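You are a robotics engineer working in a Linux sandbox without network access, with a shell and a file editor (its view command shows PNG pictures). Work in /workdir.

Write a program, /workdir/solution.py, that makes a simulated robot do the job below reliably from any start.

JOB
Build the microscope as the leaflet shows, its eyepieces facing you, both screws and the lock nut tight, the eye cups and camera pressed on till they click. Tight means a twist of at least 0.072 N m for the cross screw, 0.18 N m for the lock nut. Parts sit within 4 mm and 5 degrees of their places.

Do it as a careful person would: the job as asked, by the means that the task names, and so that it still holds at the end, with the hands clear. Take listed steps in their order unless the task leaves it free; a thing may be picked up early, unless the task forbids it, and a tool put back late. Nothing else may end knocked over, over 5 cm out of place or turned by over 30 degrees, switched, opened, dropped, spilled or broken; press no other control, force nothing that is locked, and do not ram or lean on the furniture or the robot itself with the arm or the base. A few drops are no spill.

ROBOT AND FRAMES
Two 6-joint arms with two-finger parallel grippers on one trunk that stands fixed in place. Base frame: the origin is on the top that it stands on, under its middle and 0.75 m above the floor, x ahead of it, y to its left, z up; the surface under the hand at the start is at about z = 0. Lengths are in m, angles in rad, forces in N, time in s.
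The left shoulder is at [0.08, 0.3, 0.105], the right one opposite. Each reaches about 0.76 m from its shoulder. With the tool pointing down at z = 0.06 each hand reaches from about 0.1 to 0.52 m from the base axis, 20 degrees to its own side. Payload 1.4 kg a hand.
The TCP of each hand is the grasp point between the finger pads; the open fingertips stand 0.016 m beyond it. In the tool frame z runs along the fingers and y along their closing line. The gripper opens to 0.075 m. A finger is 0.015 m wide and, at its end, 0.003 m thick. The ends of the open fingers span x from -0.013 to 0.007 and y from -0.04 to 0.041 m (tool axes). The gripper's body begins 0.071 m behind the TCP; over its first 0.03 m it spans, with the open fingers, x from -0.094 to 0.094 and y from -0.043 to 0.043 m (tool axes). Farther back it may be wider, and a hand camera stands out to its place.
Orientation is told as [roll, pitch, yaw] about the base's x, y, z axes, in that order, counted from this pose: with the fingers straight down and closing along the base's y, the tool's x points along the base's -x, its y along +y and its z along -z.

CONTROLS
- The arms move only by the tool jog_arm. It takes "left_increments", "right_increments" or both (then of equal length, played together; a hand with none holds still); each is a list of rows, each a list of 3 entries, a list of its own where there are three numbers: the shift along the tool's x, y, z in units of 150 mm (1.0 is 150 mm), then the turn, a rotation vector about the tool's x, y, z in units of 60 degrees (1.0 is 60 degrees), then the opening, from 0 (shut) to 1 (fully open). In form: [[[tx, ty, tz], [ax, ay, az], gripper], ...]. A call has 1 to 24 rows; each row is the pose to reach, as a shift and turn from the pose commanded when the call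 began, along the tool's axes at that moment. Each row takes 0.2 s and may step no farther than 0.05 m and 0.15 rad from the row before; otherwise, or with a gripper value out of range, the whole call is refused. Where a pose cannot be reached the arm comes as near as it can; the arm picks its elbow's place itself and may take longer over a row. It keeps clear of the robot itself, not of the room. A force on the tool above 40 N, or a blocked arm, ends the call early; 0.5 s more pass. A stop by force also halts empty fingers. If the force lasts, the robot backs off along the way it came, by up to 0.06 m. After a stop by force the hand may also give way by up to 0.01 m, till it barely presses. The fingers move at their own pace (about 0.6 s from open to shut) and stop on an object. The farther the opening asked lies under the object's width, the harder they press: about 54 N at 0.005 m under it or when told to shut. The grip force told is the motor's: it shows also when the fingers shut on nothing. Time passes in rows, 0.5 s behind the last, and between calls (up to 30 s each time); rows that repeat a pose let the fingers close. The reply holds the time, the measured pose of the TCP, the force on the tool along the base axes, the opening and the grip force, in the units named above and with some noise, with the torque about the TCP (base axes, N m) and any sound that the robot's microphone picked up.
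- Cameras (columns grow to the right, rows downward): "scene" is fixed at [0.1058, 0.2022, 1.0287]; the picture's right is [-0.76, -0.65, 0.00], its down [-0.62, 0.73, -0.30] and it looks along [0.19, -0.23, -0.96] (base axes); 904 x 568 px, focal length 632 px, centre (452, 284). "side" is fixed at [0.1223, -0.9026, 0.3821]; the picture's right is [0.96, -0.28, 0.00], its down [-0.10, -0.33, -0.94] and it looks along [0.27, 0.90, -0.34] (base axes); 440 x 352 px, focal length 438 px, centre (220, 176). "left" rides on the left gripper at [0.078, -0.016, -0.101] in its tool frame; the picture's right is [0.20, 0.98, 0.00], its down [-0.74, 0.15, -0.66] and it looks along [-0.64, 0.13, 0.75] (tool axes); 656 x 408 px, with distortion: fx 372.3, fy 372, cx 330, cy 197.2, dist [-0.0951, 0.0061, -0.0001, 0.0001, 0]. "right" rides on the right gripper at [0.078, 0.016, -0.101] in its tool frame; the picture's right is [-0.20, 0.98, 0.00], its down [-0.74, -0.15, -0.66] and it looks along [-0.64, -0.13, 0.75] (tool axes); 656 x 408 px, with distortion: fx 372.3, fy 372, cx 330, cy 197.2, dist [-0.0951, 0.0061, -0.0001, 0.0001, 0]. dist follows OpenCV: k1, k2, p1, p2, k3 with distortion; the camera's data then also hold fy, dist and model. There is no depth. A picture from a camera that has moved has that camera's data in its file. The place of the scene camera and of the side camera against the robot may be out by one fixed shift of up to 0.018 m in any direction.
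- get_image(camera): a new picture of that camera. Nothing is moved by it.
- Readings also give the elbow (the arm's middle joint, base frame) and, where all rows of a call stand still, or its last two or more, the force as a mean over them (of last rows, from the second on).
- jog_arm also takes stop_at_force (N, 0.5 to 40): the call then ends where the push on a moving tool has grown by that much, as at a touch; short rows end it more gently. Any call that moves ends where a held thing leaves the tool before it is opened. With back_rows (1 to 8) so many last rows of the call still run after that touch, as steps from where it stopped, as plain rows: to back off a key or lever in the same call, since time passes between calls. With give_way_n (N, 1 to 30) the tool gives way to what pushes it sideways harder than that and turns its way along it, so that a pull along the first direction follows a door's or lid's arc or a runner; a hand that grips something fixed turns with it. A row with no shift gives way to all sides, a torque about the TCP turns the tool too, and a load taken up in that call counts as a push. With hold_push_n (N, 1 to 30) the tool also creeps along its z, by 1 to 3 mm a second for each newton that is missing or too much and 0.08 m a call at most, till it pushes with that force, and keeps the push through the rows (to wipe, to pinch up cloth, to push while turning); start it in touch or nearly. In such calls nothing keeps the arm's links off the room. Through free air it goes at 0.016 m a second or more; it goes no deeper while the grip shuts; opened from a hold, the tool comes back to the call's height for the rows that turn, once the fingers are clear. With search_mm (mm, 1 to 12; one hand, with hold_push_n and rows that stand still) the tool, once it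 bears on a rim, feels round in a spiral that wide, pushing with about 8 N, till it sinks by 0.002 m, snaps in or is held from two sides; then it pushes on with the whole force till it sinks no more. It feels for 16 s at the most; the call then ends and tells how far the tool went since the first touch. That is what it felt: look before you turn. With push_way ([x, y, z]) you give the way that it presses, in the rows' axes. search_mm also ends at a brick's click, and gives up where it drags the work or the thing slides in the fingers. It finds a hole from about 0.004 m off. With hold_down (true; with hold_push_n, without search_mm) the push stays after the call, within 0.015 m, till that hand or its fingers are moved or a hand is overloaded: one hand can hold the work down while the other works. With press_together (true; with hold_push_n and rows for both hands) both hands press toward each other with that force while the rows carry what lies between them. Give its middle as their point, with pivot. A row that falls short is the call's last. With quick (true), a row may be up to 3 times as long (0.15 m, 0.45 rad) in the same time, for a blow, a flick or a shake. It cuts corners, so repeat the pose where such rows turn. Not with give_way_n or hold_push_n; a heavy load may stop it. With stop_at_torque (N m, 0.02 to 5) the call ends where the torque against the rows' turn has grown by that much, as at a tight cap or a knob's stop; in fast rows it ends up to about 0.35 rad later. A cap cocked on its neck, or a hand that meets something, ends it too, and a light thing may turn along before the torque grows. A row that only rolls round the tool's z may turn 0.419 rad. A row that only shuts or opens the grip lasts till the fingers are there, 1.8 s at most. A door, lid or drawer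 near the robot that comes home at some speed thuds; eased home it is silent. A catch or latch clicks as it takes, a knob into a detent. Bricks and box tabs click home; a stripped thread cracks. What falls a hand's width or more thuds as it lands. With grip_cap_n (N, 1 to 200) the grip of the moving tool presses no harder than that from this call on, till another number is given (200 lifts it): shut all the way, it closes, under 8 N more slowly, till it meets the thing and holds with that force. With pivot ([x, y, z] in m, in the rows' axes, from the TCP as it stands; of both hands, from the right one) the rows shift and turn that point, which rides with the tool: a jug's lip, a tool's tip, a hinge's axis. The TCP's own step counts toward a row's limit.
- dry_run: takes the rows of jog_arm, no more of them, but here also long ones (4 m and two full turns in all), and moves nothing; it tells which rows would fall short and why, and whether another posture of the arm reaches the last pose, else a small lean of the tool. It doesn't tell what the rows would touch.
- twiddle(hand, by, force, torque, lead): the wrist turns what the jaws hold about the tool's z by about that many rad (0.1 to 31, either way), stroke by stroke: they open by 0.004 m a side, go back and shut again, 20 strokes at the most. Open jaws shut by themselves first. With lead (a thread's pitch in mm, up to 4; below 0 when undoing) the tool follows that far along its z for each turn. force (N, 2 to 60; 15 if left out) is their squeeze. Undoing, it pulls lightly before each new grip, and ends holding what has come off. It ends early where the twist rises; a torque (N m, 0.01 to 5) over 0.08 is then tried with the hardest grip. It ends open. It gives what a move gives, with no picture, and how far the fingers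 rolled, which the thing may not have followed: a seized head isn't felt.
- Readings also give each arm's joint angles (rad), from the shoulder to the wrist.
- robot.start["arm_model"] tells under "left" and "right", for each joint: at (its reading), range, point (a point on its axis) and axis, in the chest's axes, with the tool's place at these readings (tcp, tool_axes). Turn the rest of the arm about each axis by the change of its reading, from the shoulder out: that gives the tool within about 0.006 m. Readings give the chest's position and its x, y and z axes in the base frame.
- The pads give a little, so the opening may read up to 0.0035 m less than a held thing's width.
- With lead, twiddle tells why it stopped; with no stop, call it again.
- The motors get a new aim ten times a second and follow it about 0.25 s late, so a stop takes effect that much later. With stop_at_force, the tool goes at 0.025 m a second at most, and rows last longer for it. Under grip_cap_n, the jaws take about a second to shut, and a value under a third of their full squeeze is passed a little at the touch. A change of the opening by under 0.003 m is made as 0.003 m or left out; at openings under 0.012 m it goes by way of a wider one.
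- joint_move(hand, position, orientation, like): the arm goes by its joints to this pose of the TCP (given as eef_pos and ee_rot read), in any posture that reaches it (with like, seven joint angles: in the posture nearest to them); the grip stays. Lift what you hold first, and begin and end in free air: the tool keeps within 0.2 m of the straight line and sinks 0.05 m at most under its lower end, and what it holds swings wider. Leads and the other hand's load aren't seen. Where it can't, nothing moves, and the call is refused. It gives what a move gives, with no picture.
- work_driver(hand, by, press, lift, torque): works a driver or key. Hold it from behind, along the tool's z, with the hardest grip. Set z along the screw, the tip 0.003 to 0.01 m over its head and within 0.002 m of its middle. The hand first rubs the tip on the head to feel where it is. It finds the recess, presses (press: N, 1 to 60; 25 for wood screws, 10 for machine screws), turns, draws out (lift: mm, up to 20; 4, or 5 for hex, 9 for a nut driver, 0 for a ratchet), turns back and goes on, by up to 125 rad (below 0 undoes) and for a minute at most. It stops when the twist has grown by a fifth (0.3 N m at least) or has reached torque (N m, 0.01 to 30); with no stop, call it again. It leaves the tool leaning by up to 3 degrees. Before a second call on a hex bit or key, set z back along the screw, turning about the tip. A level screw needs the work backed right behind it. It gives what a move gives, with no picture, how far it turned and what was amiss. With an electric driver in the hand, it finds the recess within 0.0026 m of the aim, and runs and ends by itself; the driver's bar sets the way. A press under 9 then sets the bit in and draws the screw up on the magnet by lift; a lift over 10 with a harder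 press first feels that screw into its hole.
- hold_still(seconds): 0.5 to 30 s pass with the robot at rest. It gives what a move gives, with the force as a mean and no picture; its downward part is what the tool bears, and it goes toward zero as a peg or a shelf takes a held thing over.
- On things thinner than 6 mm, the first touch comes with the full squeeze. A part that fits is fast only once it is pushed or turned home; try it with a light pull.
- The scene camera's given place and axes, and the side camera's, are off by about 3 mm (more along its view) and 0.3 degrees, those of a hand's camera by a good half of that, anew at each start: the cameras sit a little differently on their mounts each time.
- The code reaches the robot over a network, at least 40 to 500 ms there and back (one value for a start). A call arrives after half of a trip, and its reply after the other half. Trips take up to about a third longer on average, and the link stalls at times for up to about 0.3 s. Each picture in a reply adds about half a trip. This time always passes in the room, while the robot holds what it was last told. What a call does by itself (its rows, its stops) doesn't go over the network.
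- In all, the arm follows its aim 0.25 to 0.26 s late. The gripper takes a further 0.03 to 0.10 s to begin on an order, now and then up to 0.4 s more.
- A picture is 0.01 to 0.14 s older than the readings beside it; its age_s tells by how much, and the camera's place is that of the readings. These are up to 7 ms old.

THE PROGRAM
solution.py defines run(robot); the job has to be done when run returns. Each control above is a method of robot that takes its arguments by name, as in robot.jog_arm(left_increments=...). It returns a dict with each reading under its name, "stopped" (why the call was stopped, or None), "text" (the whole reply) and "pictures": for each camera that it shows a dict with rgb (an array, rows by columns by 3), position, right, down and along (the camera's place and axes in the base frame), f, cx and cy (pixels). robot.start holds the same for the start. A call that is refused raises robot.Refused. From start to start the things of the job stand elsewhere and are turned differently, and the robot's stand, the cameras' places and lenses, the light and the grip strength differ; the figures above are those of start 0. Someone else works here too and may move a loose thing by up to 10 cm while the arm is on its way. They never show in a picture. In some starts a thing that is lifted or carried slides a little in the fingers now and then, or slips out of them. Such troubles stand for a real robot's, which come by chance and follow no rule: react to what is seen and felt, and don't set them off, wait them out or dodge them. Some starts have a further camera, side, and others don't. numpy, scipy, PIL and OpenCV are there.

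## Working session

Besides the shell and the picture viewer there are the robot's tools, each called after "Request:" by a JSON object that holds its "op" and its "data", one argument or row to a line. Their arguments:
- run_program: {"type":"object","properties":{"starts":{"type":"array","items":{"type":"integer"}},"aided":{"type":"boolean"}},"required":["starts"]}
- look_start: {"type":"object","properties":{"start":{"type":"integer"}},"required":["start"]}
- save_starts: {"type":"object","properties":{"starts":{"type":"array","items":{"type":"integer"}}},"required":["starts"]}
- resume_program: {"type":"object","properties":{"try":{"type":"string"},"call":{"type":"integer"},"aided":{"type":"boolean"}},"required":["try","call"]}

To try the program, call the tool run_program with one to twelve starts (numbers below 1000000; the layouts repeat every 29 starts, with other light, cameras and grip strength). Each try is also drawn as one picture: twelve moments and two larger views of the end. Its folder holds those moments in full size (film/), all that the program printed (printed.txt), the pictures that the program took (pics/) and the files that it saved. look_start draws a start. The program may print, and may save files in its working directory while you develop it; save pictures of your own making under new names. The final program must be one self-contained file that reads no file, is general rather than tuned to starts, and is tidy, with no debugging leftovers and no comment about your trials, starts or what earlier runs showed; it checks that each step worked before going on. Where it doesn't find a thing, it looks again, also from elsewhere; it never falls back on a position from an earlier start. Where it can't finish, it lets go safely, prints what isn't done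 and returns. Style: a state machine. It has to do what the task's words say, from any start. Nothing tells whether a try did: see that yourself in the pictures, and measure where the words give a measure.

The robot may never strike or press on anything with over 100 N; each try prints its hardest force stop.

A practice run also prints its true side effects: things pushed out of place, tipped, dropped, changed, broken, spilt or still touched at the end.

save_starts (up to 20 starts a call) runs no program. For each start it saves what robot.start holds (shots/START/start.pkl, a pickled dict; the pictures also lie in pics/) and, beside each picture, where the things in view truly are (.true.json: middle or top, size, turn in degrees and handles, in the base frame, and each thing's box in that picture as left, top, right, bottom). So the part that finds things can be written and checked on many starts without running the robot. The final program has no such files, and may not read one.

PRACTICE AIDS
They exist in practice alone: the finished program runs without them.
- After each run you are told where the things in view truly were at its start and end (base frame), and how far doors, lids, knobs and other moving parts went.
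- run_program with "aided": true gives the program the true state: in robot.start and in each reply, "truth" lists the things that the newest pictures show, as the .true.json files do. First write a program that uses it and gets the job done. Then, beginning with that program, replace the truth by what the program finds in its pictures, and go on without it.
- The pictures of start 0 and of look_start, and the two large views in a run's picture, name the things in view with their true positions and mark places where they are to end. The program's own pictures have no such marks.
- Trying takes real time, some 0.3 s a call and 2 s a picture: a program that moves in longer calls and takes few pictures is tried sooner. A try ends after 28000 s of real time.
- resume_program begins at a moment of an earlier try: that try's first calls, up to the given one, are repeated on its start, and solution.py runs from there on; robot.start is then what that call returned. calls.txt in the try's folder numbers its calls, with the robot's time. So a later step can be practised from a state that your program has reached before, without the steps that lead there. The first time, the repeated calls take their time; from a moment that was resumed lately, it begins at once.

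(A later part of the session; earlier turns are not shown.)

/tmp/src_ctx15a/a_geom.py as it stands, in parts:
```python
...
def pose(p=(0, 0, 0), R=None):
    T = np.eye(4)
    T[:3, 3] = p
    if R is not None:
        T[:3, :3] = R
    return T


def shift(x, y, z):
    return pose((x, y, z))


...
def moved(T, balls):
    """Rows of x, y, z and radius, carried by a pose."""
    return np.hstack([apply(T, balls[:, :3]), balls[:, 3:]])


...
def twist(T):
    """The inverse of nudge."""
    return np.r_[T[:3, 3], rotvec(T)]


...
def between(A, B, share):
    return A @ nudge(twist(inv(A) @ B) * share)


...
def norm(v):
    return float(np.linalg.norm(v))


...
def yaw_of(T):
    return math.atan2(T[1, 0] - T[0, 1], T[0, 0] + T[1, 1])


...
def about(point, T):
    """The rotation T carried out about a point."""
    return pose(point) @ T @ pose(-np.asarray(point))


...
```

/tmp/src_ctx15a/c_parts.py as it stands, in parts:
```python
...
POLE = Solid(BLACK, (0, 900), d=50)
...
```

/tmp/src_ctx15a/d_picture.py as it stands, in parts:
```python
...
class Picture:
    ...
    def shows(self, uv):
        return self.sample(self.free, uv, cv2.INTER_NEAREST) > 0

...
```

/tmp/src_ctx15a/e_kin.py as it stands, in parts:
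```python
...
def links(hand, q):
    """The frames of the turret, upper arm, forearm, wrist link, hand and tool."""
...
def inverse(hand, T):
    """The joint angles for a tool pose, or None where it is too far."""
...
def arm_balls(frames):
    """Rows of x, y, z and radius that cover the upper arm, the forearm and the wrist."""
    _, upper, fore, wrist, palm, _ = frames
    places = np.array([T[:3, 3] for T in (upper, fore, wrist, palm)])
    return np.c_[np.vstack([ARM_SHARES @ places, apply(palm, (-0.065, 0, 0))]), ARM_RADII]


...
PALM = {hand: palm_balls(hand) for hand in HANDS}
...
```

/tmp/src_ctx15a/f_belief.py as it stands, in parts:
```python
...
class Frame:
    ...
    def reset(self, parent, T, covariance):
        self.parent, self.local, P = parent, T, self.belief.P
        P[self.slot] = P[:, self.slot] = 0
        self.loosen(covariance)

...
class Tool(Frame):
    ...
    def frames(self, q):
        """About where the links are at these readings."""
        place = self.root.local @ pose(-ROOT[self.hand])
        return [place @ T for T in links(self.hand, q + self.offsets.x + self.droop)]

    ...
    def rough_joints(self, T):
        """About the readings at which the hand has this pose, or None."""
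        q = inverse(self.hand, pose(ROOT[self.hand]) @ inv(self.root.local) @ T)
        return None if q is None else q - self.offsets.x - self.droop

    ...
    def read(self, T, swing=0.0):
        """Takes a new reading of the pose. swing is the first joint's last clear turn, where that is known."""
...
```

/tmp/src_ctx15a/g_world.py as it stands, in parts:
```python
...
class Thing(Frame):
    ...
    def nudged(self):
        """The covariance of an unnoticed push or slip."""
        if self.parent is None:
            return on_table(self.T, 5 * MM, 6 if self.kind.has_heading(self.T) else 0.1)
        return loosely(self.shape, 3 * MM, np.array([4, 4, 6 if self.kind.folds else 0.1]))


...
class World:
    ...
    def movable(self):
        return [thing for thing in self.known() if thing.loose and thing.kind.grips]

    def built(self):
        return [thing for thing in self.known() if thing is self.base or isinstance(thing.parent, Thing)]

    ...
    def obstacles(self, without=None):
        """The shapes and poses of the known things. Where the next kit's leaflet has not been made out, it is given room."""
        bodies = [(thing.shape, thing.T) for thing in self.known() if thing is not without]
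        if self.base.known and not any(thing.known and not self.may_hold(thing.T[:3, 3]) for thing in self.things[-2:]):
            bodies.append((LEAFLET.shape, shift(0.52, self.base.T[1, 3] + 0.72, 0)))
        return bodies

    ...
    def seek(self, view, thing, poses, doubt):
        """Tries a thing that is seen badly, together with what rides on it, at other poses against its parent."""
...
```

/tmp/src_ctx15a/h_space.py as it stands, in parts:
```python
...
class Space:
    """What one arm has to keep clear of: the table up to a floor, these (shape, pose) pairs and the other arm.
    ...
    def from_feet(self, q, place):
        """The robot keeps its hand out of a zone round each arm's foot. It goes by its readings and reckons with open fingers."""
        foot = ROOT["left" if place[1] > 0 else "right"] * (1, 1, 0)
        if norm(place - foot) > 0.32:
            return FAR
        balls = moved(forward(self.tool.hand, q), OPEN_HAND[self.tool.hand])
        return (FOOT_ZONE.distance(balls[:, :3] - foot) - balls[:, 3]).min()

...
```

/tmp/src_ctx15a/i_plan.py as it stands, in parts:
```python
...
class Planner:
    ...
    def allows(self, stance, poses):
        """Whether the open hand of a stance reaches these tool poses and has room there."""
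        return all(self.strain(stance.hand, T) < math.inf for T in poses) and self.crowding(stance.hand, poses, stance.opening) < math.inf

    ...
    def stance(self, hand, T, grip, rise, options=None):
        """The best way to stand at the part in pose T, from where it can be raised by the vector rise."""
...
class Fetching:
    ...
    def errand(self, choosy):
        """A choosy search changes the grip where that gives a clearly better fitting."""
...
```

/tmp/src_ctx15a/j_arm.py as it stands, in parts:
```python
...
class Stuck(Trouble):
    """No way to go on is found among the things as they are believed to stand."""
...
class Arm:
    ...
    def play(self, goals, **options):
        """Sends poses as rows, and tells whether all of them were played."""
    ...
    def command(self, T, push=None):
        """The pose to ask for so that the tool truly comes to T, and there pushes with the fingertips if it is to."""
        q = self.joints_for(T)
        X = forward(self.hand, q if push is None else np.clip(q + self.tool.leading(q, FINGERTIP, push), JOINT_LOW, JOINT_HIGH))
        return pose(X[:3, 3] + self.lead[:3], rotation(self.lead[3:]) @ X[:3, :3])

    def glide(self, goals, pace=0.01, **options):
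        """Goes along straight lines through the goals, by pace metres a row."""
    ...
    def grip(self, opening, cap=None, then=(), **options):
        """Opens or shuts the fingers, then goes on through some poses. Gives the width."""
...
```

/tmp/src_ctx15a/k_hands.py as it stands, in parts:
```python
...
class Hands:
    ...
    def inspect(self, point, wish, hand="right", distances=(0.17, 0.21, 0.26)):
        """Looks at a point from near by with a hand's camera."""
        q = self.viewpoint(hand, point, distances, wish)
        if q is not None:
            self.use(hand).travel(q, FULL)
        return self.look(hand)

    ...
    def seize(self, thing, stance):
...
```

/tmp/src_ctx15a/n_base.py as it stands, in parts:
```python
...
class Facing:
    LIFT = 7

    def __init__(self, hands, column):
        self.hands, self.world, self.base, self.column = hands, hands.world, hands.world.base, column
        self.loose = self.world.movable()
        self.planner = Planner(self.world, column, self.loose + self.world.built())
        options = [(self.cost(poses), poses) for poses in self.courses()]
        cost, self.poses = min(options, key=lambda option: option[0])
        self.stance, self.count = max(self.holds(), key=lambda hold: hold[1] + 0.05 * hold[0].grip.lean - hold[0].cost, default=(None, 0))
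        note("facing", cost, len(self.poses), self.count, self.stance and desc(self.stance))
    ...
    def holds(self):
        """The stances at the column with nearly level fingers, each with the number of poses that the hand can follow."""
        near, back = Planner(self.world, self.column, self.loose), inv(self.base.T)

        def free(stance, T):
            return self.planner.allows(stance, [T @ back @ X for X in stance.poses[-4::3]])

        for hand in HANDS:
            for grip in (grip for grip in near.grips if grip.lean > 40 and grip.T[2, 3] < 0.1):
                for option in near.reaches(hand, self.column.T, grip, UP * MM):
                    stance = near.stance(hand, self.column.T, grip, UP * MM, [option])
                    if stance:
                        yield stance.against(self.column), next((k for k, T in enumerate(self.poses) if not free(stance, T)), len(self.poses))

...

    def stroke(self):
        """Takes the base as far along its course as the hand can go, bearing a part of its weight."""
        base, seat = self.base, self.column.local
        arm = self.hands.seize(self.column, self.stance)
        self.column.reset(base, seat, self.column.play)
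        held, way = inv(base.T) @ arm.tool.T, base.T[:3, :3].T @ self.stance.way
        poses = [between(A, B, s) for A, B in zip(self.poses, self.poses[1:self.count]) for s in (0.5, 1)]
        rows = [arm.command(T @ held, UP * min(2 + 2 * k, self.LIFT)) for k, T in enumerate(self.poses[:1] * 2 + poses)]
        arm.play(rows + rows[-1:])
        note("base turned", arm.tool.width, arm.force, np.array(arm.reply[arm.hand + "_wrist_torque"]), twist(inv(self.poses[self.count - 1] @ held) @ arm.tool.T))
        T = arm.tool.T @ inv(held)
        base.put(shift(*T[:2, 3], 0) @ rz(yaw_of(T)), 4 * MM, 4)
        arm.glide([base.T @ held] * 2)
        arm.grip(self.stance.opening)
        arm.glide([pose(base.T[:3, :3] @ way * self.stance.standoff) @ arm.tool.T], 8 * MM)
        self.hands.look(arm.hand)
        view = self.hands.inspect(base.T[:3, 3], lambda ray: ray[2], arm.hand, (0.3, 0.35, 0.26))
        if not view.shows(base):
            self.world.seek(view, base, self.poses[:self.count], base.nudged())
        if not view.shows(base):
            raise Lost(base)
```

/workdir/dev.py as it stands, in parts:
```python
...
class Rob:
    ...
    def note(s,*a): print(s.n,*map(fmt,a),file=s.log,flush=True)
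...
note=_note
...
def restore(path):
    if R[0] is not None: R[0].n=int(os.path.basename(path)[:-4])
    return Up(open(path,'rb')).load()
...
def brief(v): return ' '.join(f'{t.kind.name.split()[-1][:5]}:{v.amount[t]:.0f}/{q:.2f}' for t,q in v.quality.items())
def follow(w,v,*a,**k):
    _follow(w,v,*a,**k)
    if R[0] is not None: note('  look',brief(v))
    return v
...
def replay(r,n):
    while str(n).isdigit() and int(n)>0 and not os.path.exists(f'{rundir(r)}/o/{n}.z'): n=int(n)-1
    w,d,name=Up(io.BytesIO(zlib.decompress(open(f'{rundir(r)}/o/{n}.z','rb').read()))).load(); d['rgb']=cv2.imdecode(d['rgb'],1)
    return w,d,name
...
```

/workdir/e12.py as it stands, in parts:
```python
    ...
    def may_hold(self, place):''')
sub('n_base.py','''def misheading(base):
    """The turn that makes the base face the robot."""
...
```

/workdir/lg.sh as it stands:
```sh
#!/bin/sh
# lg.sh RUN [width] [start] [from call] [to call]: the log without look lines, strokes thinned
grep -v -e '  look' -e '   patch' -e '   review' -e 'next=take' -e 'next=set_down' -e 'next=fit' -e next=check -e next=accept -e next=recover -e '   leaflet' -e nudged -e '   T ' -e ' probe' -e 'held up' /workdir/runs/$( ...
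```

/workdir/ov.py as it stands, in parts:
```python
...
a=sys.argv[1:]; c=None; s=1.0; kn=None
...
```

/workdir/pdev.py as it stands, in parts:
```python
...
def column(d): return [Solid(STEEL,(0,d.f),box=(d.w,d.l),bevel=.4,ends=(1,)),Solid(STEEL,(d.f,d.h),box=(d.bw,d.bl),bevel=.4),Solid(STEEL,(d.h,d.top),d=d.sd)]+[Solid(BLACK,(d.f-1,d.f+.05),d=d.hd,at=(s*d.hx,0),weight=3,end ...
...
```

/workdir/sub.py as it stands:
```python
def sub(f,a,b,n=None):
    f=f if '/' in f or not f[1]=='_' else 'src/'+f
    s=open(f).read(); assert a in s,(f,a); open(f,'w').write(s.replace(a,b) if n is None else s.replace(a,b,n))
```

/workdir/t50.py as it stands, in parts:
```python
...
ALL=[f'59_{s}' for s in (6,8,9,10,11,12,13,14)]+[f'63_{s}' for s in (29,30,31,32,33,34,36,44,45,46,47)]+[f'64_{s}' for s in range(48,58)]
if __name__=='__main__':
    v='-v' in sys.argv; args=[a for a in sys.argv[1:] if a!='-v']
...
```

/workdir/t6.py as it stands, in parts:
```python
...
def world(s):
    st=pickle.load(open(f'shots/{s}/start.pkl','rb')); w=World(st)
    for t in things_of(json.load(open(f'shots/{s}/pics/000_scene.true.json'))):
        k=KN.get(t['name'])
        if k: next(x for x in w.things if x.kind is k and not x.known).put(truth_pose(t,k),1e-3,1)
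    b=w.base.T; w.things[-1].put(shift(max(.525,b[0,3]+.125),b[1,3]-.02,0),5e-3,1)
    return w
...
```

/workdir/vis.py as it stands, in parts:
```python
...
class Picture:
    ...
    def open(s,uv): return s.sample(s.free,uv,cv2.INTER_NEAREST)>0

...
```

```bash
cd /workdir; cat > /tmp/e.py <<'E'
from sub import sub
sub('n_base.py','    LIFT = 7\n','    LIFT = 11.5\n')
sub('n_base.py','''        """The stances at the column with nearly level fingers, each with the number of poses that the hand can follow."""
''','''        """The stances at the column with nearly level fingers, each with the number of poses that the arm can follow well bent."""
''')
sub('n_base.py','''            return self.planner.allows(stance, [T @ back @ X for X in stance.poses[-4::3]])
''','''            poses = [T @ back @ X for X in stance.poses[-4::3]]
            return self.planner.allows(stance, poses) and inverse(stance.hand, poses[0])[2] > 0.95
''')
old=open('src/n_base.py').read(); i=old.index('    def stroke(self):')
open('src/n_base.py','w').write(old[:i]+'''    def stroke(self):
        """Takes the base as far along its course as the hand can go, with its back edge just off the table."""
        base, seat = self.base, self.column.local
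        arm = self.hands.seize(self.column, self.stance)
        self.column.reset(base, seat, self.column.play)
        start, held, way = arm.tool.q, inv(base.T) @ arm.tool.T, base.T[:3, :3].T @ self.stance.way
        poses = [between(A, B, s) for A, B in zip(self.poses, self.poses[1:self.count]) for s in (0.5, 1)]
        rows = [arm.command(T @ held, UP * min(3 + 3 * k, self.LIFT)) for k, T in enumerate(self.poses[:1] * 3 + poses)]
        if arm.play(rows + rows[-1:]):
            arm.play([arm.command(poses[-1] @ held, UP * self.LIFT * share) for share in (0.7, 0.4, 0.2, 0)])
        else:
            self.world.refused.append((arm.hand, start))
        note("base turned", arm.tool.width, arm.force, np.array(arm.reply[arm.hand + "_wrist_torque"]), twist(inv(self.poses[self.count - 1] @ held) @ arm.tool.T))
        T = arm.tool.T @ inv(held)
        base.put(shift(*T[:2, 3], 0) @ rz(yaw_of(T)), 4 * MM, 4)
        arm.glide([base.T @ held] * 2)
        arm.grip(max(self.stance.opening, arm.tool.width + 7 * MM))
        arm.glide([pose(base.T[:3, :3] @ way * self.stance.standoff) @ arm.tool.T], 8 * MM)
        self.find_base(arm.hand)

    def find_base(self, hand):
        """The column may have turned in the fingers, so the base is sought all round it."""
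        base, foot = self.base, self.column.local[:3, 3]
        for slant in (0, 0.5, -0.5):
            view = self.hands.inspect(base.T[:3, 3], lambda ray: ray[2] + slant * ray[1], hand, (0.3, 0.35, 0.26))
            if not view.shows(base):
                self.world.seek(view, base, [base.T @ about(foot, rz(a * DEG)) for a in range(-180, 180, 8)], base.nudged())
            if view.shows(base):
                return
        raise Stuck("the base is not found")
''')
E
PYTHONPATH=$PYTHONPATH:. python3 /tmp/e.py; cat > t95.py <<'E'
from dev import *
w,d,name=replay('78_81',414); v=w.follow(w.view(d,name)); base=w.base; col=next(t for t in w.built() if t.kind is COLUMN)
t0=time.time()
w.seek(v,base,[base.T@about(col.local[:3,3],rz(a*DEG)) for a in range(-180,180,8)],base.nudged())
print(time.time()-t0,brief(v),base.T[:2,3],yaw_of(base.T)/DEG)
for r,n in (('65',404),('81',366),('76',442)):
    job=restore(f'runs/078_start{r}/ck/{n}.pkl'); f=Facing(job.hands,job.built['column'])
E
python3 t95.py
```

```text
  sought base 0.09047 0.7249 [31.3 8.2 -0.0|-0.0 -0.0 33.5]
14.563755989074707 base:270/0.76 barre:177/0.89 colum:167/0.62 block:159/0.74 disc:76/0.48 cup:73/0.83 clip:58/0.81 clip:54/0.65 camer:37/0.37 tube:34/0.53 screw:6/0.78 [ 0.38 -0.13] -54.22537941045211
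facing 3.083 24 19 r c0.7 l57 w20 h-1 z82
facing 4.082 44 32 r c0.7 l64 w20 h86 z82
facing 3.147 25 24 r c0.6 l57 w20 h-0 z82
```

```bash
cd /workdir; ./lg.sh 78 260 79 40 110; tail -3 runs/078_start79/printed.txt
```

```text
51 hover [-2.9 -0.2 5.3|0.1 4.2 0.2] [0.1 0.1 0.2|0.2 0.2 0.5] [-0.3 0.4 -2.6]
53 dipped [0.6 -0.2 2.1|0.1 4.8 -0.1] [2 0.5 2.3]
57 result 0.8838 148 [0.1 0.3 0.6|-1.4 0.6 0.0] [0.2 0.2 0.4|0.6 0.6 0.1]
59 result 0.9658 56.43 [0.2 0.5 0.0|-0.4 0.1 0.0] [0.2 0.2 0.2|0.3 0.3 0.1]
59 == left clip next=plan t=116 cpu=19
59 == left clip next=fetch t=116 cpu=19
59 errand left clip long spacer False r c0.4 l10 w32 h60 z66 r c0.4 l10 w32 h60 z66 [0.165 -0.035]
68 grip long spacer 0.0312 [-0.2 -0.1 0.4|-0.1 -0.0 -0.1]
71 load long spacer [-3.1 -0.0 1.3|-1.1 2.6 -0.2]
73 put long spacer [-3.0 0.7 -0.4|0.4 0.7 -0.1]
77 == left clip next=plan t=144 cpu=24
77 == left clip next=fetch t=144 cpu=24
77 errand left clip ring lamp False r c0.5 l0 w36 h-12 z22 r c0.5 l0 w36 h0 z22 [0.438 -0.115]
83 TROUBLE the ring lamp is not in its place
85 == left clip next=plan t=161 cpu=28
85 == left clip next=fetch t=161 cpu=28
85 errand left clip stage clip False r c4.4 l33 w8 h-14^ z19 r c2.3 l33 w8 h-90^ z19 [0.265 -0.244]
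94    ! right hand out of reach, approached as far as the arm can: row 3 (row 3: the arm would meet the robot's body; short by 0.005 m and 0.0 rad)
95    ! right hand out of reach, approached as far as the arm can: row 1 (row 1: the arm would meet the robot's body; short by 0.005 m and 0.0 rad)
96 TROUBLE the hand does not come to the stage clip
96 == left clip next=plan t=194 cpu=45
96 == left clip next=fetch t=194 cpu=45
96 TROUBLE there is no way to get at the left clip
98    ! right hand out of reach, approached as far as the arm can: row 2 (row 2: the arm would meet the robot's body; short by 0.009 m and 0.0 rad)
98 TROUBLE the right arm was stopped on its way
98 == left clip next=plan t=227 cpu=83
98 == left clip next=fetch t=227 cpu=83
98 errand left clip stage clip False r c4.4 l33 w8 h-14^ z19 r c2.3 l33 w8 h-90^ z19 [0.265 -0.244]
100    ! right hand out of reach, approached as far as the arm can: row 1 (row 1: the arm would meet the robot's body; short by 0.012 m and 0.0 rad)
100 TROUBLE the right arm was stopped on its way
100 == left clip next=plan t=246 cpu=100
100 == left clip next=fetch t=246 cpu=100
100 TROUBLE there is no way to get at the left clip
100 == left clip next=give_up t=246 cpu=143
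102    ! right hand out of reach, approached as far as the arm can: row 1 (row 1: the arm would meet the robot's body; short by 0.012 m and 0.0 rad)
102 == left clip next=report t=279 cpu=144
102 == left clip next=None t=279 cpu=144
Stopped because there is no way to get at the left clip.
Not done: the left clip, the right clip, the column, the left screw, the right screw, the long spacer, the ring lamp, the short spacer, the focus arm, the lock nut, the zoom barrel, the binocular head, the left eyepiece, the right eyepiece, the left eye cup, the right eye cup, the camera tube, the camera.
```

```bash
cd /workdir; grep -n "FOOT_ZONE\|^POLE\|^STAND\|^ARM_FOOT" src/c_parts.py; cat > t95.py <<'E'
from dev import *
def parts(w,q,hand='right'):
    sp=Space(w,hand,w.obstacles()); frames=[links(hand,q)][0]
    arm=arm_balls(frames); h=moved(frames[5],PALM[hand][-7:])
    own=np.linalg.norm(h[:,None,:3]-arm[:8,:3],axis=2)-h[:,3:]-arm[:8,3]+0.01
    pole=(np.hypot(arm[2:,0],arm[2:,1])-arm[2:,3]).min()-POLE.outer[0]
    return 'own %.0f %s pole %.0f feet %.0f'%(own.min()*1e3,np.unravel_index(own.argmin(),own.shape),pole*1e3,sp.from_feet(q,frames[5][:3,3])*1e3)
for n in (85,96,98,100,102):
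    job=restore(f'runs/078_start79/ck/{n}.pkl'); w=job.world; a=job.hands.arms['right']
    print(n,(a.tool.q/DEG).round(),a.tool.T[:3,3].round(3),a.tool.width,parts(w,a.tool.q))
job=restore(f'runs/078_start79/ck/96.pkl'); w=job.world; s=job.errand.pick
print(s.T[:3,3],s.way,s.standoff,s.opening)
for T in s.poses: q=w.tools['right'].rough_joints(T); print((q/DEG).round(),parts(w,q))
print([(t.kind.name,t.T[:2,3].round(3),round(yaw_of(t.T)/DEG)) for t in w.movable() if t.T[0,3]<.3])
E
python3 t95.py | sed 's/np.int64//g'; python3 ov.py 78_79 90 93 97 -s 0.7
```

```text
155:POLE = Solid(BLACK, (0, 900), d=50)
156:STAND = Shape([Solid(BLACK, (0, 40), d=120), POLE], 50)
157:ARM_FOOT = Shape([Solid(BLACK, (0, 22), box=(80, 204)), Solid(BLACK, (0, 150), d=110)], 50)
158:FOOT_ZONE = Shape([Solid(BLACK, (0, 58), box=(66, 202)), Solid(BLACK, (0, 116), d=126)], 50)
85 [ 36.  -2. 115.  69. -31. -83.] [ 0.33 -0.26  0.13] 0.0752 own 80 ((0), (7)) pole 197 feet 137
96 [103.  -8. 139.  63. -31. -57.] [ 0.14 -0.15  0.06] 0.024 own 86 ((0), (7)) pole -17 feet 18
98 [107.  -6. 137.  65. -30. -52.] [ 0.13 -0.15  0.06] 0.0748 own 82 ((5), (0)) pole -14 feet 19
100 [107.  -6. 137.  65. -30. -52.] [ 0.13 -0.15  0.06] 0.0236 own 83 ((5), (0)) pole -16 feet 19
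102 [107.  -6. 137.  65. -30. -52.] [ 0.13 -0.15  0.06] 0.0744 own 83 ((5), (0)) pole -15 feet 19
90 space:197/0.70 clip:84/0.92 clip:86/0.92 nut:74/0.98 screw:41/0.89 arm:42/0.38
93 space:152/0.57 clip:99/0.85 clip:101/0.85 nut:65/0.95 screw:42/0.92 arm:19/0.45
97 space:152/0.57 clip:99/0.85 clip:101/0.85 nut:65/0.95 screw:42/0.92 arm:19/0.45Traceback (most recent call last):
  File "/workdir/t95.py", line 11, in <module>
    job=restore(f'runs/078_start79/ck/96.pkl'); w=job.world; s=job.errand.pick
                                                               ^^^^^^^^^^^^^^^
AttributeError: 'NoneType' object has no attribute 'pick'
```

View /workdir/v/a.png

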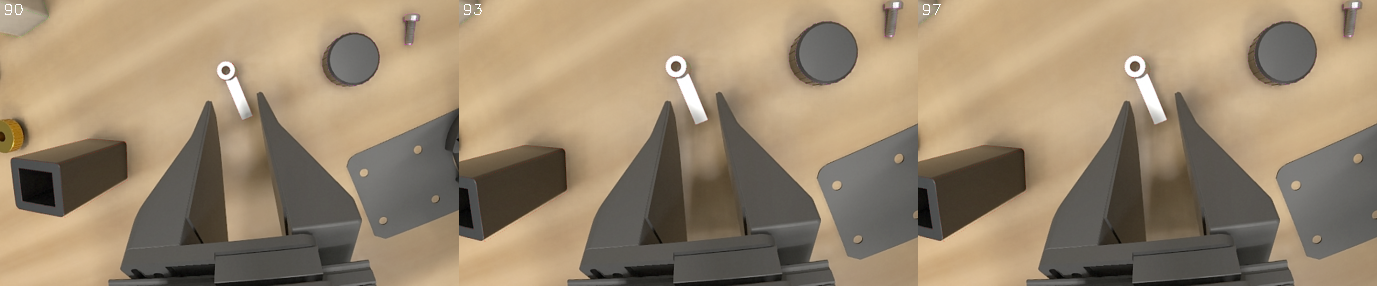

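```bash
cd /workdir; cat > t95.py <<'E'
from dev import *
def parts(w,q,hand='right',true=False):
    sp=Space(w,hand,w.obstacles()); frames=w.tools[hand].frames(q) if true else links(hand,q)
    arm=arm_balls(frames); h=moved(frames[5],PALM[hand][-7:])
    own=np.linalg.norm(h[:,None,:3]-arm[:8,:3],axis=2)-h[:,3:]-arm[:8,3]+0.01
    pole=(np.hypot(arm[2:,0],arm[2:,1])-arm[2:,3])-POLE.outer[0]
    hb=moved(frames[5],OPEN_HAND[hand]); hp=np.hypot(hb[:,0],hb[:,1])-hb[:,3]-POLE.outer[0]
    return 'own %.0f pole %.0f @%d z%.2f hand %.0f feet %.0f'%(own.min()*1e3,pole.min()*1e3,pole.argmin()+2,arm[pole.argmin()+2,2],hp.min()*1e3,sp.from_feet(q,frames[5][:3,3])*1e3)
if __name__=='__main__':
  job=restore(f'runs/078_start79/ck/85.pkl'); w=job.world; s=job.errand.pick
  print(s.T[:3,3],s.way,s.standoff,s.opening)
  for T in s.poses: q=w.tools['right'].rough_joints(T); print((q/DEG).round(),parts(w,q),'|',parts(w,q,true=True))
  print([(t.kind.name,t.T[:2,3].round(3),round(yaw_of(t.T)/DEG)) for t in w.movable() if t.T[0,3]<.3])
  for n in (90,93,97):
    w,d,name=replay('78_79',n); q=w.tools['right'].q; print(n,(q/DEG).round(),parts(w,q),'|',parts(w,q,true=True))
E
python3 t95.py; cat src/f_belief.py | sed -n '/^class Tool/,$p'; grep -h "would meet" runs/0[6-7]*/log.txt | sed 's/.*(row [0-9]*: //; s/; short.*//' | sort | uniq -c
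```

```text
[ 0.18 -0.16  0.  ] [0. 0. 1.] 0.04 0.0241
[103.  -2. 145.  50. -30. -57.] own 82 pole -17 @13 z0.12 hand 46 feet 5 | own 79 pole -9 @13 z0.12 hand 59 feet 5
[103.  -5. 143.  55. -30. -57.] own 83 pole -17 @13 z0.14 hand 46 feet 9 | own 79 pole -9 @13 z0.13 hand 59 feet 9
[103.  -2. 145.  50. -30. -57.] own 82 pole -17 @13 z0.12 hand 46 feet 5 | own 79 pole -9 @13 z0.12 hand 59 feet 5
[103.  -4. 143.  54. -30. -57.] own 82 pole -17 @13 z0.13 hand 46 feet 8 | own 79 pole -9 @13 z0.13 hand 59 feet 8
[103.  -6. 142.  57. -30. -57.] own 83 pole -17 @13 z0.15 hand 47 feet 12 | own 79 pole -9 @13 z0.14 hand 59 feet 12
[103.  -8. 139.  62. -30. -57.] own 85 pole -17 @13 z0.16 hand 47 feet 17 | own 81 pole -9 @13 z0.16 hand 59 feet 17
[('stage clip', array([ 0.18, -0.16]), 177), ('stage clip', array([ 0.18, -0.16]), 177), ('screw', array([ 0.14, -0.27]), -27), ('screw', array([ 0.11, -0.55]), 53), ('long spacer', array([ 0.16, -0.04]), 61), ('lock nut', array([ 0.15, -0.23]), 0), ('eyepiece', array([ 0.11, -0.53]), 0), ('eye cup', array([ 0.25, -0.68]), 0), ('camera tube', array([ 0.28, -0.52]), 0)]
90 [102.  -8. 140.  62. -31. -57.] own 84 pole -15 @13 z0.16 hand 50 feet 16 | own 80 pole -7 @13 z0.16 hand 62 feet 16
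93 [103.  -5. 143.  55. -31. -57.] own 81 pole -15 @13 z0.14 hand 50 feet 6 | own 77 pole -7 @13 z0.13 hand 62 feet 6
97 [103.  -5. 143.  55. -31. -57.] own 81 pole -15 @13 z0.14 hand 50 feet 6 | own 77 pole -7 @13 z0.13 hand 62 feet 6
class Tool(Frame):
    """Where a hand truly is. Its own pose is the part of the error that changes with the posture."""

    PLAY = 0.12 * DEG

    def __init__(self, belief, hand, q):
        self.hand, self.q, self.width, self.load, self.slack = hand, q, 75 * MM, 0.0, 0.0
        self.root = Frame(belief, None, pose(ROOT[hand]), spread(4 * MM, 0.7))
        self.offsets = Numbers(belief, np.zeros(6), np.array([0.7, 0.7, 0.7, 2, 2, 2.5]) * DEG)
        self.give = Numbers(belief, np.array([0, 0.03, 0.02, 0.4, 0.55, 0.6]) * DEG,
                            np.array([0.01, 0.04, 0.06, 0.25, 0.3, 0.3]) * DEG)
        super().__init__(belief, None, np.eye(4), self.wobble())
        self.camera = Frame(belief, self, MOUNT[hand], spread(1.5 * MM, 0.25))

    def wobble(self, degrees=(0.05, 0.04, 0.04, 0.08, 0.09, 0.08), metres=0.2 * MM):
        J = joint_motions(self.hand, self.q) * degrees * DEG
        return J @ J.T + spread(metres, 0.0)

    def torques(self, q):
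        """What the weights turn the joints with."""
        torques = np.zeros(6)
        _, upper, fore, wrist, palm, tool = links(self.hand, q)
        masses = ((1.47, upper, (0, 0, 0.13), 2), (0.98, fore, (0, 0, 0.13), 3), (0.47, wrist, (0, 0, 0.04), 4),
                  (0.4, palm, (0, 0, 0), 5), (0.7, tool, (-0.035, 0, -0.087), 6), (self.load, tool, (0, 0, 0), 6))
        places = np.array([T[:3, 3] for T in (upper, upper, fore, wrist, palm, palm)])
        axes = np.array([(0, 0, 1), upper[:3, 1], fore[:3, 1], wrist[:3, 1], -palm[:3, 0], palm[:3, 2]])
        for mass, T, centre, n in masses:
            lever = apply(T, centre) - places[:n]
            torques[:n] += 9.81 * mass * (lever[:, 0] * axes[:n, 1] - lever[:, 1] * axes[:n, 0])
        return torques

    def sag(self, q):
        """How far the links lie off their motors, by weight and by the play in the gears."""
        torques = self.torques(q)
        return self.give.x * torques + self.PLAY * np.tanh(torques / 0.1) + (self.slack, 0, 0, 0, 0, 0)

    def true_joints(self, q):
        return q + self.offsets.x + self.sag(q)

    def at(self, q):
        return self.root.T @ pose(-ROOT[self.hand]) @ forward(self.hand, self.true_joints(q)) @ self.local

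    def frames(self, q):
        """About where the links are at these readings."""
        place = self.root.local @ pose(-ROOT[self.hand])
        return [place @ T for T in links(self.hand, q + self.offsets.x + self.droop)]

    def balls(self, q, opening):
        frames = self.frames(q)
        return np.vstack([moved(frames[5], hand_balls(self.hand, opening)), arm_balls(frames)])

    def rough_joints(self, T):
        """About the readings at which the hand has this pose, or None."""
        q = inverse(self.hand, pose(ROOT[self.hand]) @ inv(self.root.local) @ T)
        return None if q is None else q - self.offsets.x - self.droop

    def joints_for(self, T):
        q = self.rough_joints(T @ inv(self.local))
        return None if q is None else q + self.droop - self.sag(q)

    def leading(self, q, point, force):
        """How far the command must lead the soft joints for a point of the tool to push with a force."""
        force = forward(self.hand, q)[:3, :3].T @ force
        return joint_motions(self.hand, q).T @ np.r_[force, np.cross(point, force)] * (1 / STIFFNESS + self.give.x)

    @property
    def droop(self):
        return self.give.x * (0, 4, 4, 0.5, 0, 0) + self.PLAY * np.array([0, 1, 1, 1, 0, 0])

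    @property
    def T(self):
        return self.at(self.q)

    def sensitivity(self):
        J = adjoint(inv(self.T) @ self.root.T) @ self.root.sensitivity()
        J[:, self.offsets.slot] = joint_motions(self.hand, self.true_joints(self.q))
        J[:, self.give.slot] = J[:, self.offsets.slot] * self.torques(self.q)
        J[:, self.slot] = np.eye(6)
        return J

    def read(self, T, swing=0.0):
        """Takes a new reading of the pose. swing is the first joint's last clear turn, where that is known."""
        q = inverse(self.hand, T)
        if q is None:
            return
        swing = swing or q[0] - self.q[0]
        kept, P = math.exp(-norm(q - self.q) / 0.5), self.belief.P
        self.q, self.local = q, nudge(kept * twist(self.local))
        slack, self.slack = self.slack, float(np.clip(self.slack - swing, -self.PLAY, self.PLAY))
        P[self.slot] *= kept
        P[:, self.slot] *= kept
        self.loosen((1 - kept ** 2) * self.wobble() + self.wobble(np.eye(6)[0] * 0.2 * abs(slack - self.slack) / DEG, 0))
   1282 the arm would meet the other arm
    417 the arm would meet the robot's body
```

```bash
cd /workdir; cat src/h_find.py; grep -n "clip" runs/078_start79/log.txt | head -20 | cut -c1-200
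```

```text
from g_world import *
# ---------------------------------------------------------------------------------------------
# Finding things in a picture: patches that aren't table are compared with each kind's looks.

# For each colour, the least and most brightness and paleness of a top, then of a wall.
# Both are reckoned against the table: paleness 0 is its hue, 1 is grey, and more is bluish.
LOOKS = {WHITE: (-0.4, 9, 0.5, 1.6, -1.0, 9, -0.2, 1.6), BLACK: (-9, -0.25, 0.0, 1.75, -9, -0.45, -0.5, 1.75),
         GREY: (-0.8, 0.25, 0.4, 1.7, -9, 0.0, -0.3, 1.7), STEEL: (-0.8, 9, 0.35, 1.7, -1.1, 9, -0.4, 1.7),
         BLUE: (-9, 9, 1.75, 99, -9, 9, 1.3, 99), LENS: (-9, 9, 1.0, 99, -9, 9, 0.5, 99),
         RED: (-9, 9, -99, 99, -9, 9, -99, 99), YELLOW: (-0.6, 9, -99, 0.5, -9, 9, -99, 0.5),
         PAPER: (-1.5, 9, 0.3, 9, -1.5, 9, 0.3, 9), PINE: (-0.5, 9, -0.9, 0.35, -1.2, 9, -0.9, 0.35)}
AROUND = 2 * WOOD


class Search:
    """What a view shows besides the known things."""

    def __init__(self, world, view):
        self.world, self.view, self.picture = world, view, view.picture
        self.back = inv(view.camera.T)
        self.bodies = [(shape, self.back @ T) for shape, T in ROBOT]
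        self.explain()
        self.maps, self.strangers = self.classify(), []

    def explain(self, but=None):
        """Masks out the robot and the known things."""
        self.open = self.picture.free.copy()
        self.others = [(t.shape, self.back @ t.T) for t in self.view.amount if t.known and t is not but] + self.bodies
        for shape, T in self.others:
            for solid in shape.solids:
                self.picture.cover(apply(T, solid.corners), 6 if shape is LEAFLET.shape else 3, self.open)

    def on_table(self, uv, z=0.0):
        T = inv(self.back)
        rays = self.picture.rays(uv) @ T[:3, :3].T
        return T[:3, 3] + rays * ((z - T[2, 3]) / np.minimum(rays[:, 2:], -1e-3))

    def classify(self):
        """For each colour and side, a map of how much each pixel speaks for it; None with no table in view."""
        g = np.log(self.picture.image + 10)
        light, red, yellow = g.mean(-1), g[..., 0] - g[..., 1], g[..., 1] - g[..., 2]
        uv = np.argwhere(self.open[::4, ::4])[:, ::-1] * 4
        x, y, _ = self.on_table(uv).T
        u, v = uv[(x > -0.03) & (x < 0.6) & (y > -0.7) & (y < 0.6)].T
        warm = (red[v, u] > 0.08) & (red[v, u] < 0.42) & (yellow[v, u] > 0.22) & (yellow[v, u] < 0.55)
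        if warm.sum() < 300:
            return None
        u, v = u[warm], v[warm]
        red, yellow = red - np.median(red[v, u]), yellow - np.median(yellow[v, u])
        pale = -(0.18 * red + 0.25 * yellow) / 0.095
        hue = (np.abs(pale) < 0.35) & (red < 0.15)
        share = (hue & (light > np.median(light[v, u]) - 0.7)).astype(np.float32)
        light = light - (cv2.blur(light * share, (101, 101)) + 0.02 * np.median(light[v, u])) / (cv2.blur(share, (101, 101)) + 0.02)
        self.wood, self.light = hue & (light > -0.6), light
        uv = np.argwhere(cv2.erode((self.wood & self.open)[::2, ::2], np.ones((3, 3), np.uint8)))[:, ::-1] * 2
        x, y, _ = self.on_table(uv).T
        uv = np.vstack([uv[(x > -0.08) & (x < 0.72) & (np.abs(y) < 0.86)], np.c_[u, v][:3]])
        self.top = cv2.fillConvexPoly(np.zeros_like(self.open), cv2.convexHull(uv.astype(np.int32)), 1)
        maps = np.zeros((2 * len(ALBEDO), *light.shape), np.float32)
        maps[AROUND] = np.where(self.wood, 1, -1)
        for colour, limits in LOOKS.items():
            for side, (dark, bright, least, most) in enumerate((limits[:4], limits[4:])):
                fits = (light > dark) & (light < bright) & (pale > least) & (pale < most) & ((red > 0.2) == (colour == RED))
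                maps[2 * colour + side] = np.where(fits, np.where(self.wood, 0.3, 1), -1)
        return maps

    def pattern(self, shape, T, count):
        """Points over a body as the camera sees it and on the table round it, with the map for each."""
        uv = self.picture.project(apply(self.back @ T, shape.rows[:, :3]))
        low, high = np.clip([uv.min(0), uv.max(0)], -60, np.array(self.open.shape[::-1]) + 60)
        step = max(math.sqrt(np.prod(high - low) / count), 1.0)
        rim = math.ceil(2.0 / step) + 1
        us, vs = (np.arange(a - (rim + 1) * step, b + (rim + 2) * step, step) for a, b in zip(low, high))
        uv = grid(us, vs, 0)[:, :2]
        rays = self.picture.rays(uv)
        depth, what = cast([(shape, self.back @ T)], rays)
        inside = (what[:, 0] == 0).reshape(len(vs), len(us)).astype(np.uint8)
        near, far = (cv2.dilate(inside, np.ones((2 * k + 1,) * 2, np.uint8)).ravel() > 0 for k in (rim - 1, rim))
        around, inside = self.on_table(uv[far & ~near]), inside.ravel() > 0
        around = around[around[:, 0] < 0.67]
        points = np.vstack([apply(inv(self.back), rays[inside] * depth[inside, None]), around])
        shaded = (what[inside, 2] > 0) & ((what[inside, 3] != BLACK) | (abs(T[2, 2]) > 0.9))
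        return points, np.r_[2 * what[inside, 3] + shaded, np.full(len(around), AROUND)].astype(int)

    def likeness(self, shape, T, shifts=np.zeros((1, 3)), count=900):
        """How well the colours in and round a body agree with the picture, under each shift."""
        points, labels = self.pattern(shape, T, count)
        uv = self.picture.project(apply(self.back, points + shifts[:, None]))
        u, v = np.moveaxis(np.clip(np.round(uv).astype(int), 0, np.array(self.open.shape[::-1]) - 1), -1, 0)
        votes, least = self.maps[labels, v, u] * self.open[v, u], 0.3 if shape is LEAFLET.shape else 0.75
        inner, outer = (votes[:, part].sum(1) / np.maximum(self.open[v, u][:, part].sum(1), least * part.sum() + 1)
                        for part in (labels != AROUND, labels == AROUND))
        return 0.6 * inner + 0.4 * outer

    def islands(self):
        """Numbers the connected areas that aren't table."""
        return cv2.connectedComponents(cv2.morphologyEx((~self.wood).astype(np.uint8), cv2.MORPH_CLOSE, np.ones((3, 3), np.uint8)))[1]

    def outline(self, shape, T, margin=0):
        mask = np.ones_like(self.open)
        for solid in shape.solids:
            self.picture.cover(apply(self.back @ T, solid.corners), margin, mask)
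        return mask == 0

    def match(self, kind, T):
        """A part more likely stands than not. A screw resembles a piece of many a larger thing, so it has to fill an island of its own."""
        likeness = self.likeness(kind.shape, T)[0]
        if kind is not SCREW:
            return likeness - 0.07 * (T[2, 2] < 0.9)
        own = self.outline(kind.shape, T)
        island = np.isin(self.islands, np.setdiff1d(self.islands[own], [0]))
        overlap = (own & island).sum() / max((own | island).sum(), 1)
        return min(0.15 + (likeness + overlap) / 2, 3.5 * (overlap - 0.25))

    def guess(self, kind, middle, reach, rest, yaws=None):
        """The pose near a point at which the colours agree best, and how well."""
        steps = np.linspace(-reach, reach, 11)
        shifts, best = grid(steps, steps, 0.0), (-1.0, None)
        for yaw in yaws or np.arange(0, 360 // (1 if abs(rest[2, 2]) < 0.9 else kind.folds or 360), 15):
            T = kind.laid(rest, middle, yaw * DEG)
            scores = self.likeness(kind.shape, T, shifts, 150)
            best = max(best, (scores.max(), pose(shifts[scores.argmax()]) @ T), key=lambda b: b[0])
        return best

    def guesses(self, thing, middle):
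        """For each way in which a thing may lie, how well and in what pose it agrees with the colours round a pixel."""
        kind, reach = thing.kind, 0.4 * thing.shape.radius + 2 * MM
        for rest in thing.rests:
            place = self.on_table(middle[None], min(apply(rest, kind.shape.centre)[2], 0.03 if kind is COLUMN else 1.0))[0]
            yield *self.guess(kind, place, reach, rest), kind, reach / 8 + MM

    def patches(self):
        """The middle, width and mean votes of each patch that is neither table nor known, the largest first."""
        strange = cv2.morphologyEx((self.open & ~self.wood).astype(np.uint8), cv2.MORPH_CLOSE, np.ones((3, 3), np.uint8))
        found = []
        for neck in (1, 5, 11):
            mask = cv2.morphologyEx(strange & self.top, cv2.MORPH_OPEN, cv2.getStructuringElement(cv2.MORPH_ELLIPSE, (neck, neck)))
            count, labels, stats, middles = cv2.connectedComponentsWithStats(mask)
            for k in sorted(range(1, count), key=lambda k: -stats[k, 4]):
                x, y, w, h, area = stats[k]
                place = self.on_table(middles[k][None])[0]
                scale = apply(self.back, place)[2] / self.picture.f[0]
                own = labels[y:y + h, x:x + w] == k
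                if (area > 5 * neck ** 2 and 0 < scale < 3 * MM and self.world.may_hold(place)
                        and self.open[y:y + h, x:x + w][own].mean() > 0.7):
                    found.append((middles[k], math.sqrt(area), scale, (self.maps[:, y:y + h, x:x + w][:, own] > 0).mean(1)))
        return found

    def confirm(self, kind, T, metres, degrees):
        """Fits a guess to the edges. Gives its worth and pose."""
        if not kind.has_heading(T):
            degrees = 0.1
        A = adjoint(inv(T) @ self.view.camera.T)
        prior = on_table(T, metres, degrees) + A @ self.view.camera.doubt() @ A.T
        fit = Fit(self.picture, [(kind.shape, self.back @ T)] + self.others, prior)
        if fit.amount < 5 or fit.solve().quality < SEEN:
            return 0.0, T
        T = inv(self.back) @ fit.T
        return fit.quality + self.match(kind, T), T

    def best_turn(self, kind, T, worth):
        """The best of a pose and of those turned from it that may be taken for it."""
        turns = ((), (180,), (-20, 20, 70, 90, 110))[kind.folds] if abs(T[2, 2]) > 0.9 else range(20, 360, 20)
        for angles in ((-25, 0, 25, 155, 180, 205), (-12, 12, 168, 180, 192)) if kind is SCREW else (turns,):
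            others = [self.confirm(kind, about(apply(T, kind.shape.centre), rz(angle * DEG)) @ T, 2 * MM, 6) for angle in angles]
            worth, T = max([(worth, T)] + others, key=lambda option: option[0])
        return worth, T

    def adopt(self, thing, T, worth):
        """Takes a thing to be at rest at about T, and lets this view place it."""
        rest = min((rest @ turn for rest in thing.rests for turn in thing.kind.turns), key=lambda rest: norm(rest[2, :3] - T[2, :3]))
        level = turn_onto(T[:3, :3] @ rest[2, :3], UP) @ pose(R=T[:3, :3])
        middle = apply(T, thing.shape.centre)
        eye = self.view.camera.T[:3, 3]
        height = apply(rest, thing.shape.centre)[2]
        middle = eye + (middle - eye) * (height - eye[2]) / (middle[2] - eye[2])
        thing.put(pose(middle) @ level @ pose(-thing.shape.centre), 0.03, 20)
        camera = self.view.camera
        error = twist(inv(inv(camera.T) @ thing.T) @ self.back @ T)
        thing.measure(camera, error, loosely(thing.shape, 0.004 * norm(middle - eye), 2))
        self.world.observe(self.view, thing)
        thing.grain, thing.worth = self.grain(thing), worth
        self.explain()

    def grain(self, thing):
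        return norm(apply(self.back @ thing.T, thing.shape.centre)) / self.picture.f[0]

    def review(self, thing):
        """Checks that a loose thing is what it was taken for, and that it lies the right way round."""
        self.explain(thing)
        uv = self.picture.project(apply(self.back @ thing.T, thing.kind.skin))
        if self.open[self.outline(thing.shape, thing.T, 3)].mean() > (0.99 if thing.kind is SCREW else 0.7):
            worth = self.view.quality[thing] + self.match(thing.kind, thing.T)
            best, T = self.best_turn(thing.kind, thing.T, worth + 0.05)
            note("   review", thing.kind.name, worth, best)
            if best < SURE and self.has_rival(uv.mean(0), best) or best < (1.2 if thing.kind is SCREW else 1.1):
                self.world.doubt_in(thing)
            elif best > worth + 0.05:
                self.adopt(thing, T, best)
            thing.grain, thing.worth = min(thing.grain, self.grain(thing)), max(thing.worth, worth)
        self.explain()

    def best_rest(self, kind, T, worth):
        """The best of a pose and of the other ways in which a fallen part may lie there."""
        middle, axis = apply(T, kind.shape.centre), T[:3, 2] if abs(T[2, 2]) < 0.9 else T[:3, 0]
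        for rest in kind.rests:
            yaws = range(0, 360, 90) if kind.has_heading(rest) else (0,)
            for X in (kind.laid(rest, middle, math.atan2(axis[1], axis[0]) + yaw * DEG) for yaw in yaws):
                other, X = self.confirm(kind, X, 3 * MM, 6)
                other > 1 and note("    rest", X[2, :3], other)
                worth, T = max((worth, T), (other, X), key=lambda option: option[0])
        return worth, T

    def review_rest(self, thing):
        """Checks which way up a fallen part lies."""
        self.explain(thing)
        worth = self.view.quality[thing] + self.match(thing.kind, thing.T) + 0.05
        best, T = self.best_rest(thing.kind, thing.T, worth)
        note("   rests", thing.kind.name, worth, best, thing.T[2, :3], T[2, :3])
        if best > worth:
            self.adopt(thing, T, best)

    def has_rival(self, middle, worth):
        """Whether the patch at a place in the picture is taken for one of the missing things, which matches it better."""
        patches = [patch for patch in self.patches() if norm(patch[0] - middle) < 0.7 * patch[1]]
        return any(self.identify(*patch, worth + 0.15) for patch in patches[:1])

    def run(self, thorough=False):
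        """Looks for the things that aren't known. A thorough search also doubts those that have not matched well."""
        if self.maps is None:
            return
        for thing in list(self.view.quality):
            unsure = self.view.lacks(thing) or thorough and thing.worth < SURE
            if thing.loose and self.grain(thing) < (2 if unsure else 0.7) * thing.grain:
                self.review(thing)
        for thing in self.world.things[-2:]:
            if not thing.known:
                guesses = [self.guess(LEAFLET, (0.6, y, 0), 0.06, np.eye(4), (-8, 0, 8)) for y in np.arange(-0.6, 0.7, 0.12)]
                score, T = max(guesses, key=lambda g: g[0])
                worth, T = self.confirm(LEAFLET, T, 8 * MM, 3) if score > 0.5 else (0, T)
                note("   leaflet", score, worth, T[:2, 3], yaw_of(T) / DEG)
                if worth < 1.2:
                    break
                self.adopt(thing, T, worth)
        tried, patches = [], self.patches()
        while patches:
            middle, width, scale, votes = patches.pop(0)
            if all(norm(np.r_[middle, 2 * width] - other) > 0.25 * width for other in tried):
                tried.append(np.r_[middle, 2 * width])
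                if self.identify(middle, width, scale, votes):
                    patches = self.patches()
        self.strangers = [self.on_table(middle[None])[0] for middle, width, scale, _ in self.patches() if 5 * MM < width * scale < 0.1]
        self.chart()

    def identify(self, middle, width, scale, votes, least=0.0):
        """Tells whether a patch is one of the things that aren't known."""
        wanted, size, guesses = {t.kind: t for t in self.world.things[:-2] if not t.known}, width * scale, []
        for kind, thing in wanted.items():
            if kind.sizes[0] < size < kind.sizes[1] and kind.shape.radius > 10 * scale and votes[kind.colours].max() > 0.25:
                guesses += self.guesses(thing, middle)
        if BLOCK in wanted and size < 8 * MM and scale < 1.5 * MM and votes[2 * BLACK] > 0.25:
            x, y, _ = self.on_table(middle[None], BLOCK.shape.high[2])[0]
            poses = [shift(x, y, 0) @ rz(a * DEG) @ mm(18, 0, 0) for a in range(0, 360, 6)]
            T = min(poses, key=lambda T: self.picture.sample(self.picture.image, self.picture.project(apply(self.back @ T, [(0.018, 0, 0.011)]))).sum())
            guesses.append((1.0, T, BLOCK, 1.5 * MM))
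        found = [(*self.confirm(kind, T, metres, 6), kind) for k, (score, T, kind, metres) in enumerate(sorted(guesses, key=lambda g: -g[0]))
                 if score > 0.35 and (k < 3 or wanted[kind].fallen)]
        worth, T, kind = max(found, key=lambda f: f[0], default=(0, None, None))
        found and note("   patch", middle.round(), size * 1000, scale * 1000, *["%s %.2f" % (f[2].name, f[0]) for f in found])
        if worth > (0.5 if kind is SCREW else 1.0):
            worth, T = self.best_turn(kind, T, worth)
        taken = worth > 1.0 and worth > max(self.world.worth_needed(kind, T), least)
        if taken:
            self.adopt(wanted[kind], T, worth)
        return taken

    def chart(self):
        table = self.world.table
        seen = apply(self.back, table.points)
        uv = self.picture.project(seen)
        near = (seen[:, 2] > 0.05) & (np.hypot(seen[:, 0], seen[:, 1]) < 1.3 * seen[:, 2])
        light = cv2.GaussianBlur(self.light, (0, 0), 1.3)
        edges = np.hypot(cv2.Sobel(light, -1, 1, 0), cv2.Sobel(light, -1, 0, 1)) > 0.3
        marred = cv2.dilate(cv2.erode(self.open, np.ones((5, 5), np.uint8)) & (edges | ~self.wood), np.ones((5, 5), np.uint8))
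        masks = (self.open & self.wood, self.open & ~self.wood, marred)
        table.mark(*(near & (self.picture.sample(mask, uv, cv2.INTER_NEAREST) > 0) for mask in masks), self.world.known())
14:0    patch [481 378] 42.03 1.484 long spacer 1.68 stage clip 0.57 camera tube 0.00
15:0    patch [601 313] 39.58 1.525 stage clip 0.00
17:0    patch [477 328] 35.46 1.515 stage clip 0.31 wooden block 0.00
23:0    patch [483 434] 24.93 1.451 stage clip 1.44
25:0    patch [600 314] 34.14 1.524 stage clip 0.00
26:0    patch [477 330] 30.81 1.514 stage clip 0.57 wooden block 0.00
27:0    patch [669 263] 24.42 1.557 stage clip 1.12 camera tube 1.67 eyepiece 0.85
29:0    patch [274 394] 21.32 1.475 stage clip 0.00
30:0    patch [297 461] 20.62 1.436 stage clip 0.00
31:0    patch [262 363] 21.22 1.493 stage clip 0.00
32:0    patch [285 428] 20.37 1.455 stage clip 0.00
33:0    patch [432 245] 20.87 1.568 stage clip 0.00
34:0    patch [671 140] 20.65 1.642 stage clip 1.13 wooden block 0.55
35:0    patch [742 199] 19.47 1.6 stage clip 0.00
36:0    patch [639 203] 18.7 1.597 stage clip 0.78 wooden block 0.00
37:0    patch [539 430] 16.89 1.454 stage clip 0.00 eyepiece 0.00 wooden block 0.00
38:0    patch [366 389] 16.85 1.478 stage clip 0.63
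39:0    patch [469 188] 16.08 1.608 stage clip 0.00
41:0    patch [672 229] 13.68 1.58 wooden block 0.00 stage clip 0.00 eyepiece 1.10
42:0    patch [578 510] 12.21 1.41 wooden block 0.00 stage clip 0.80
```

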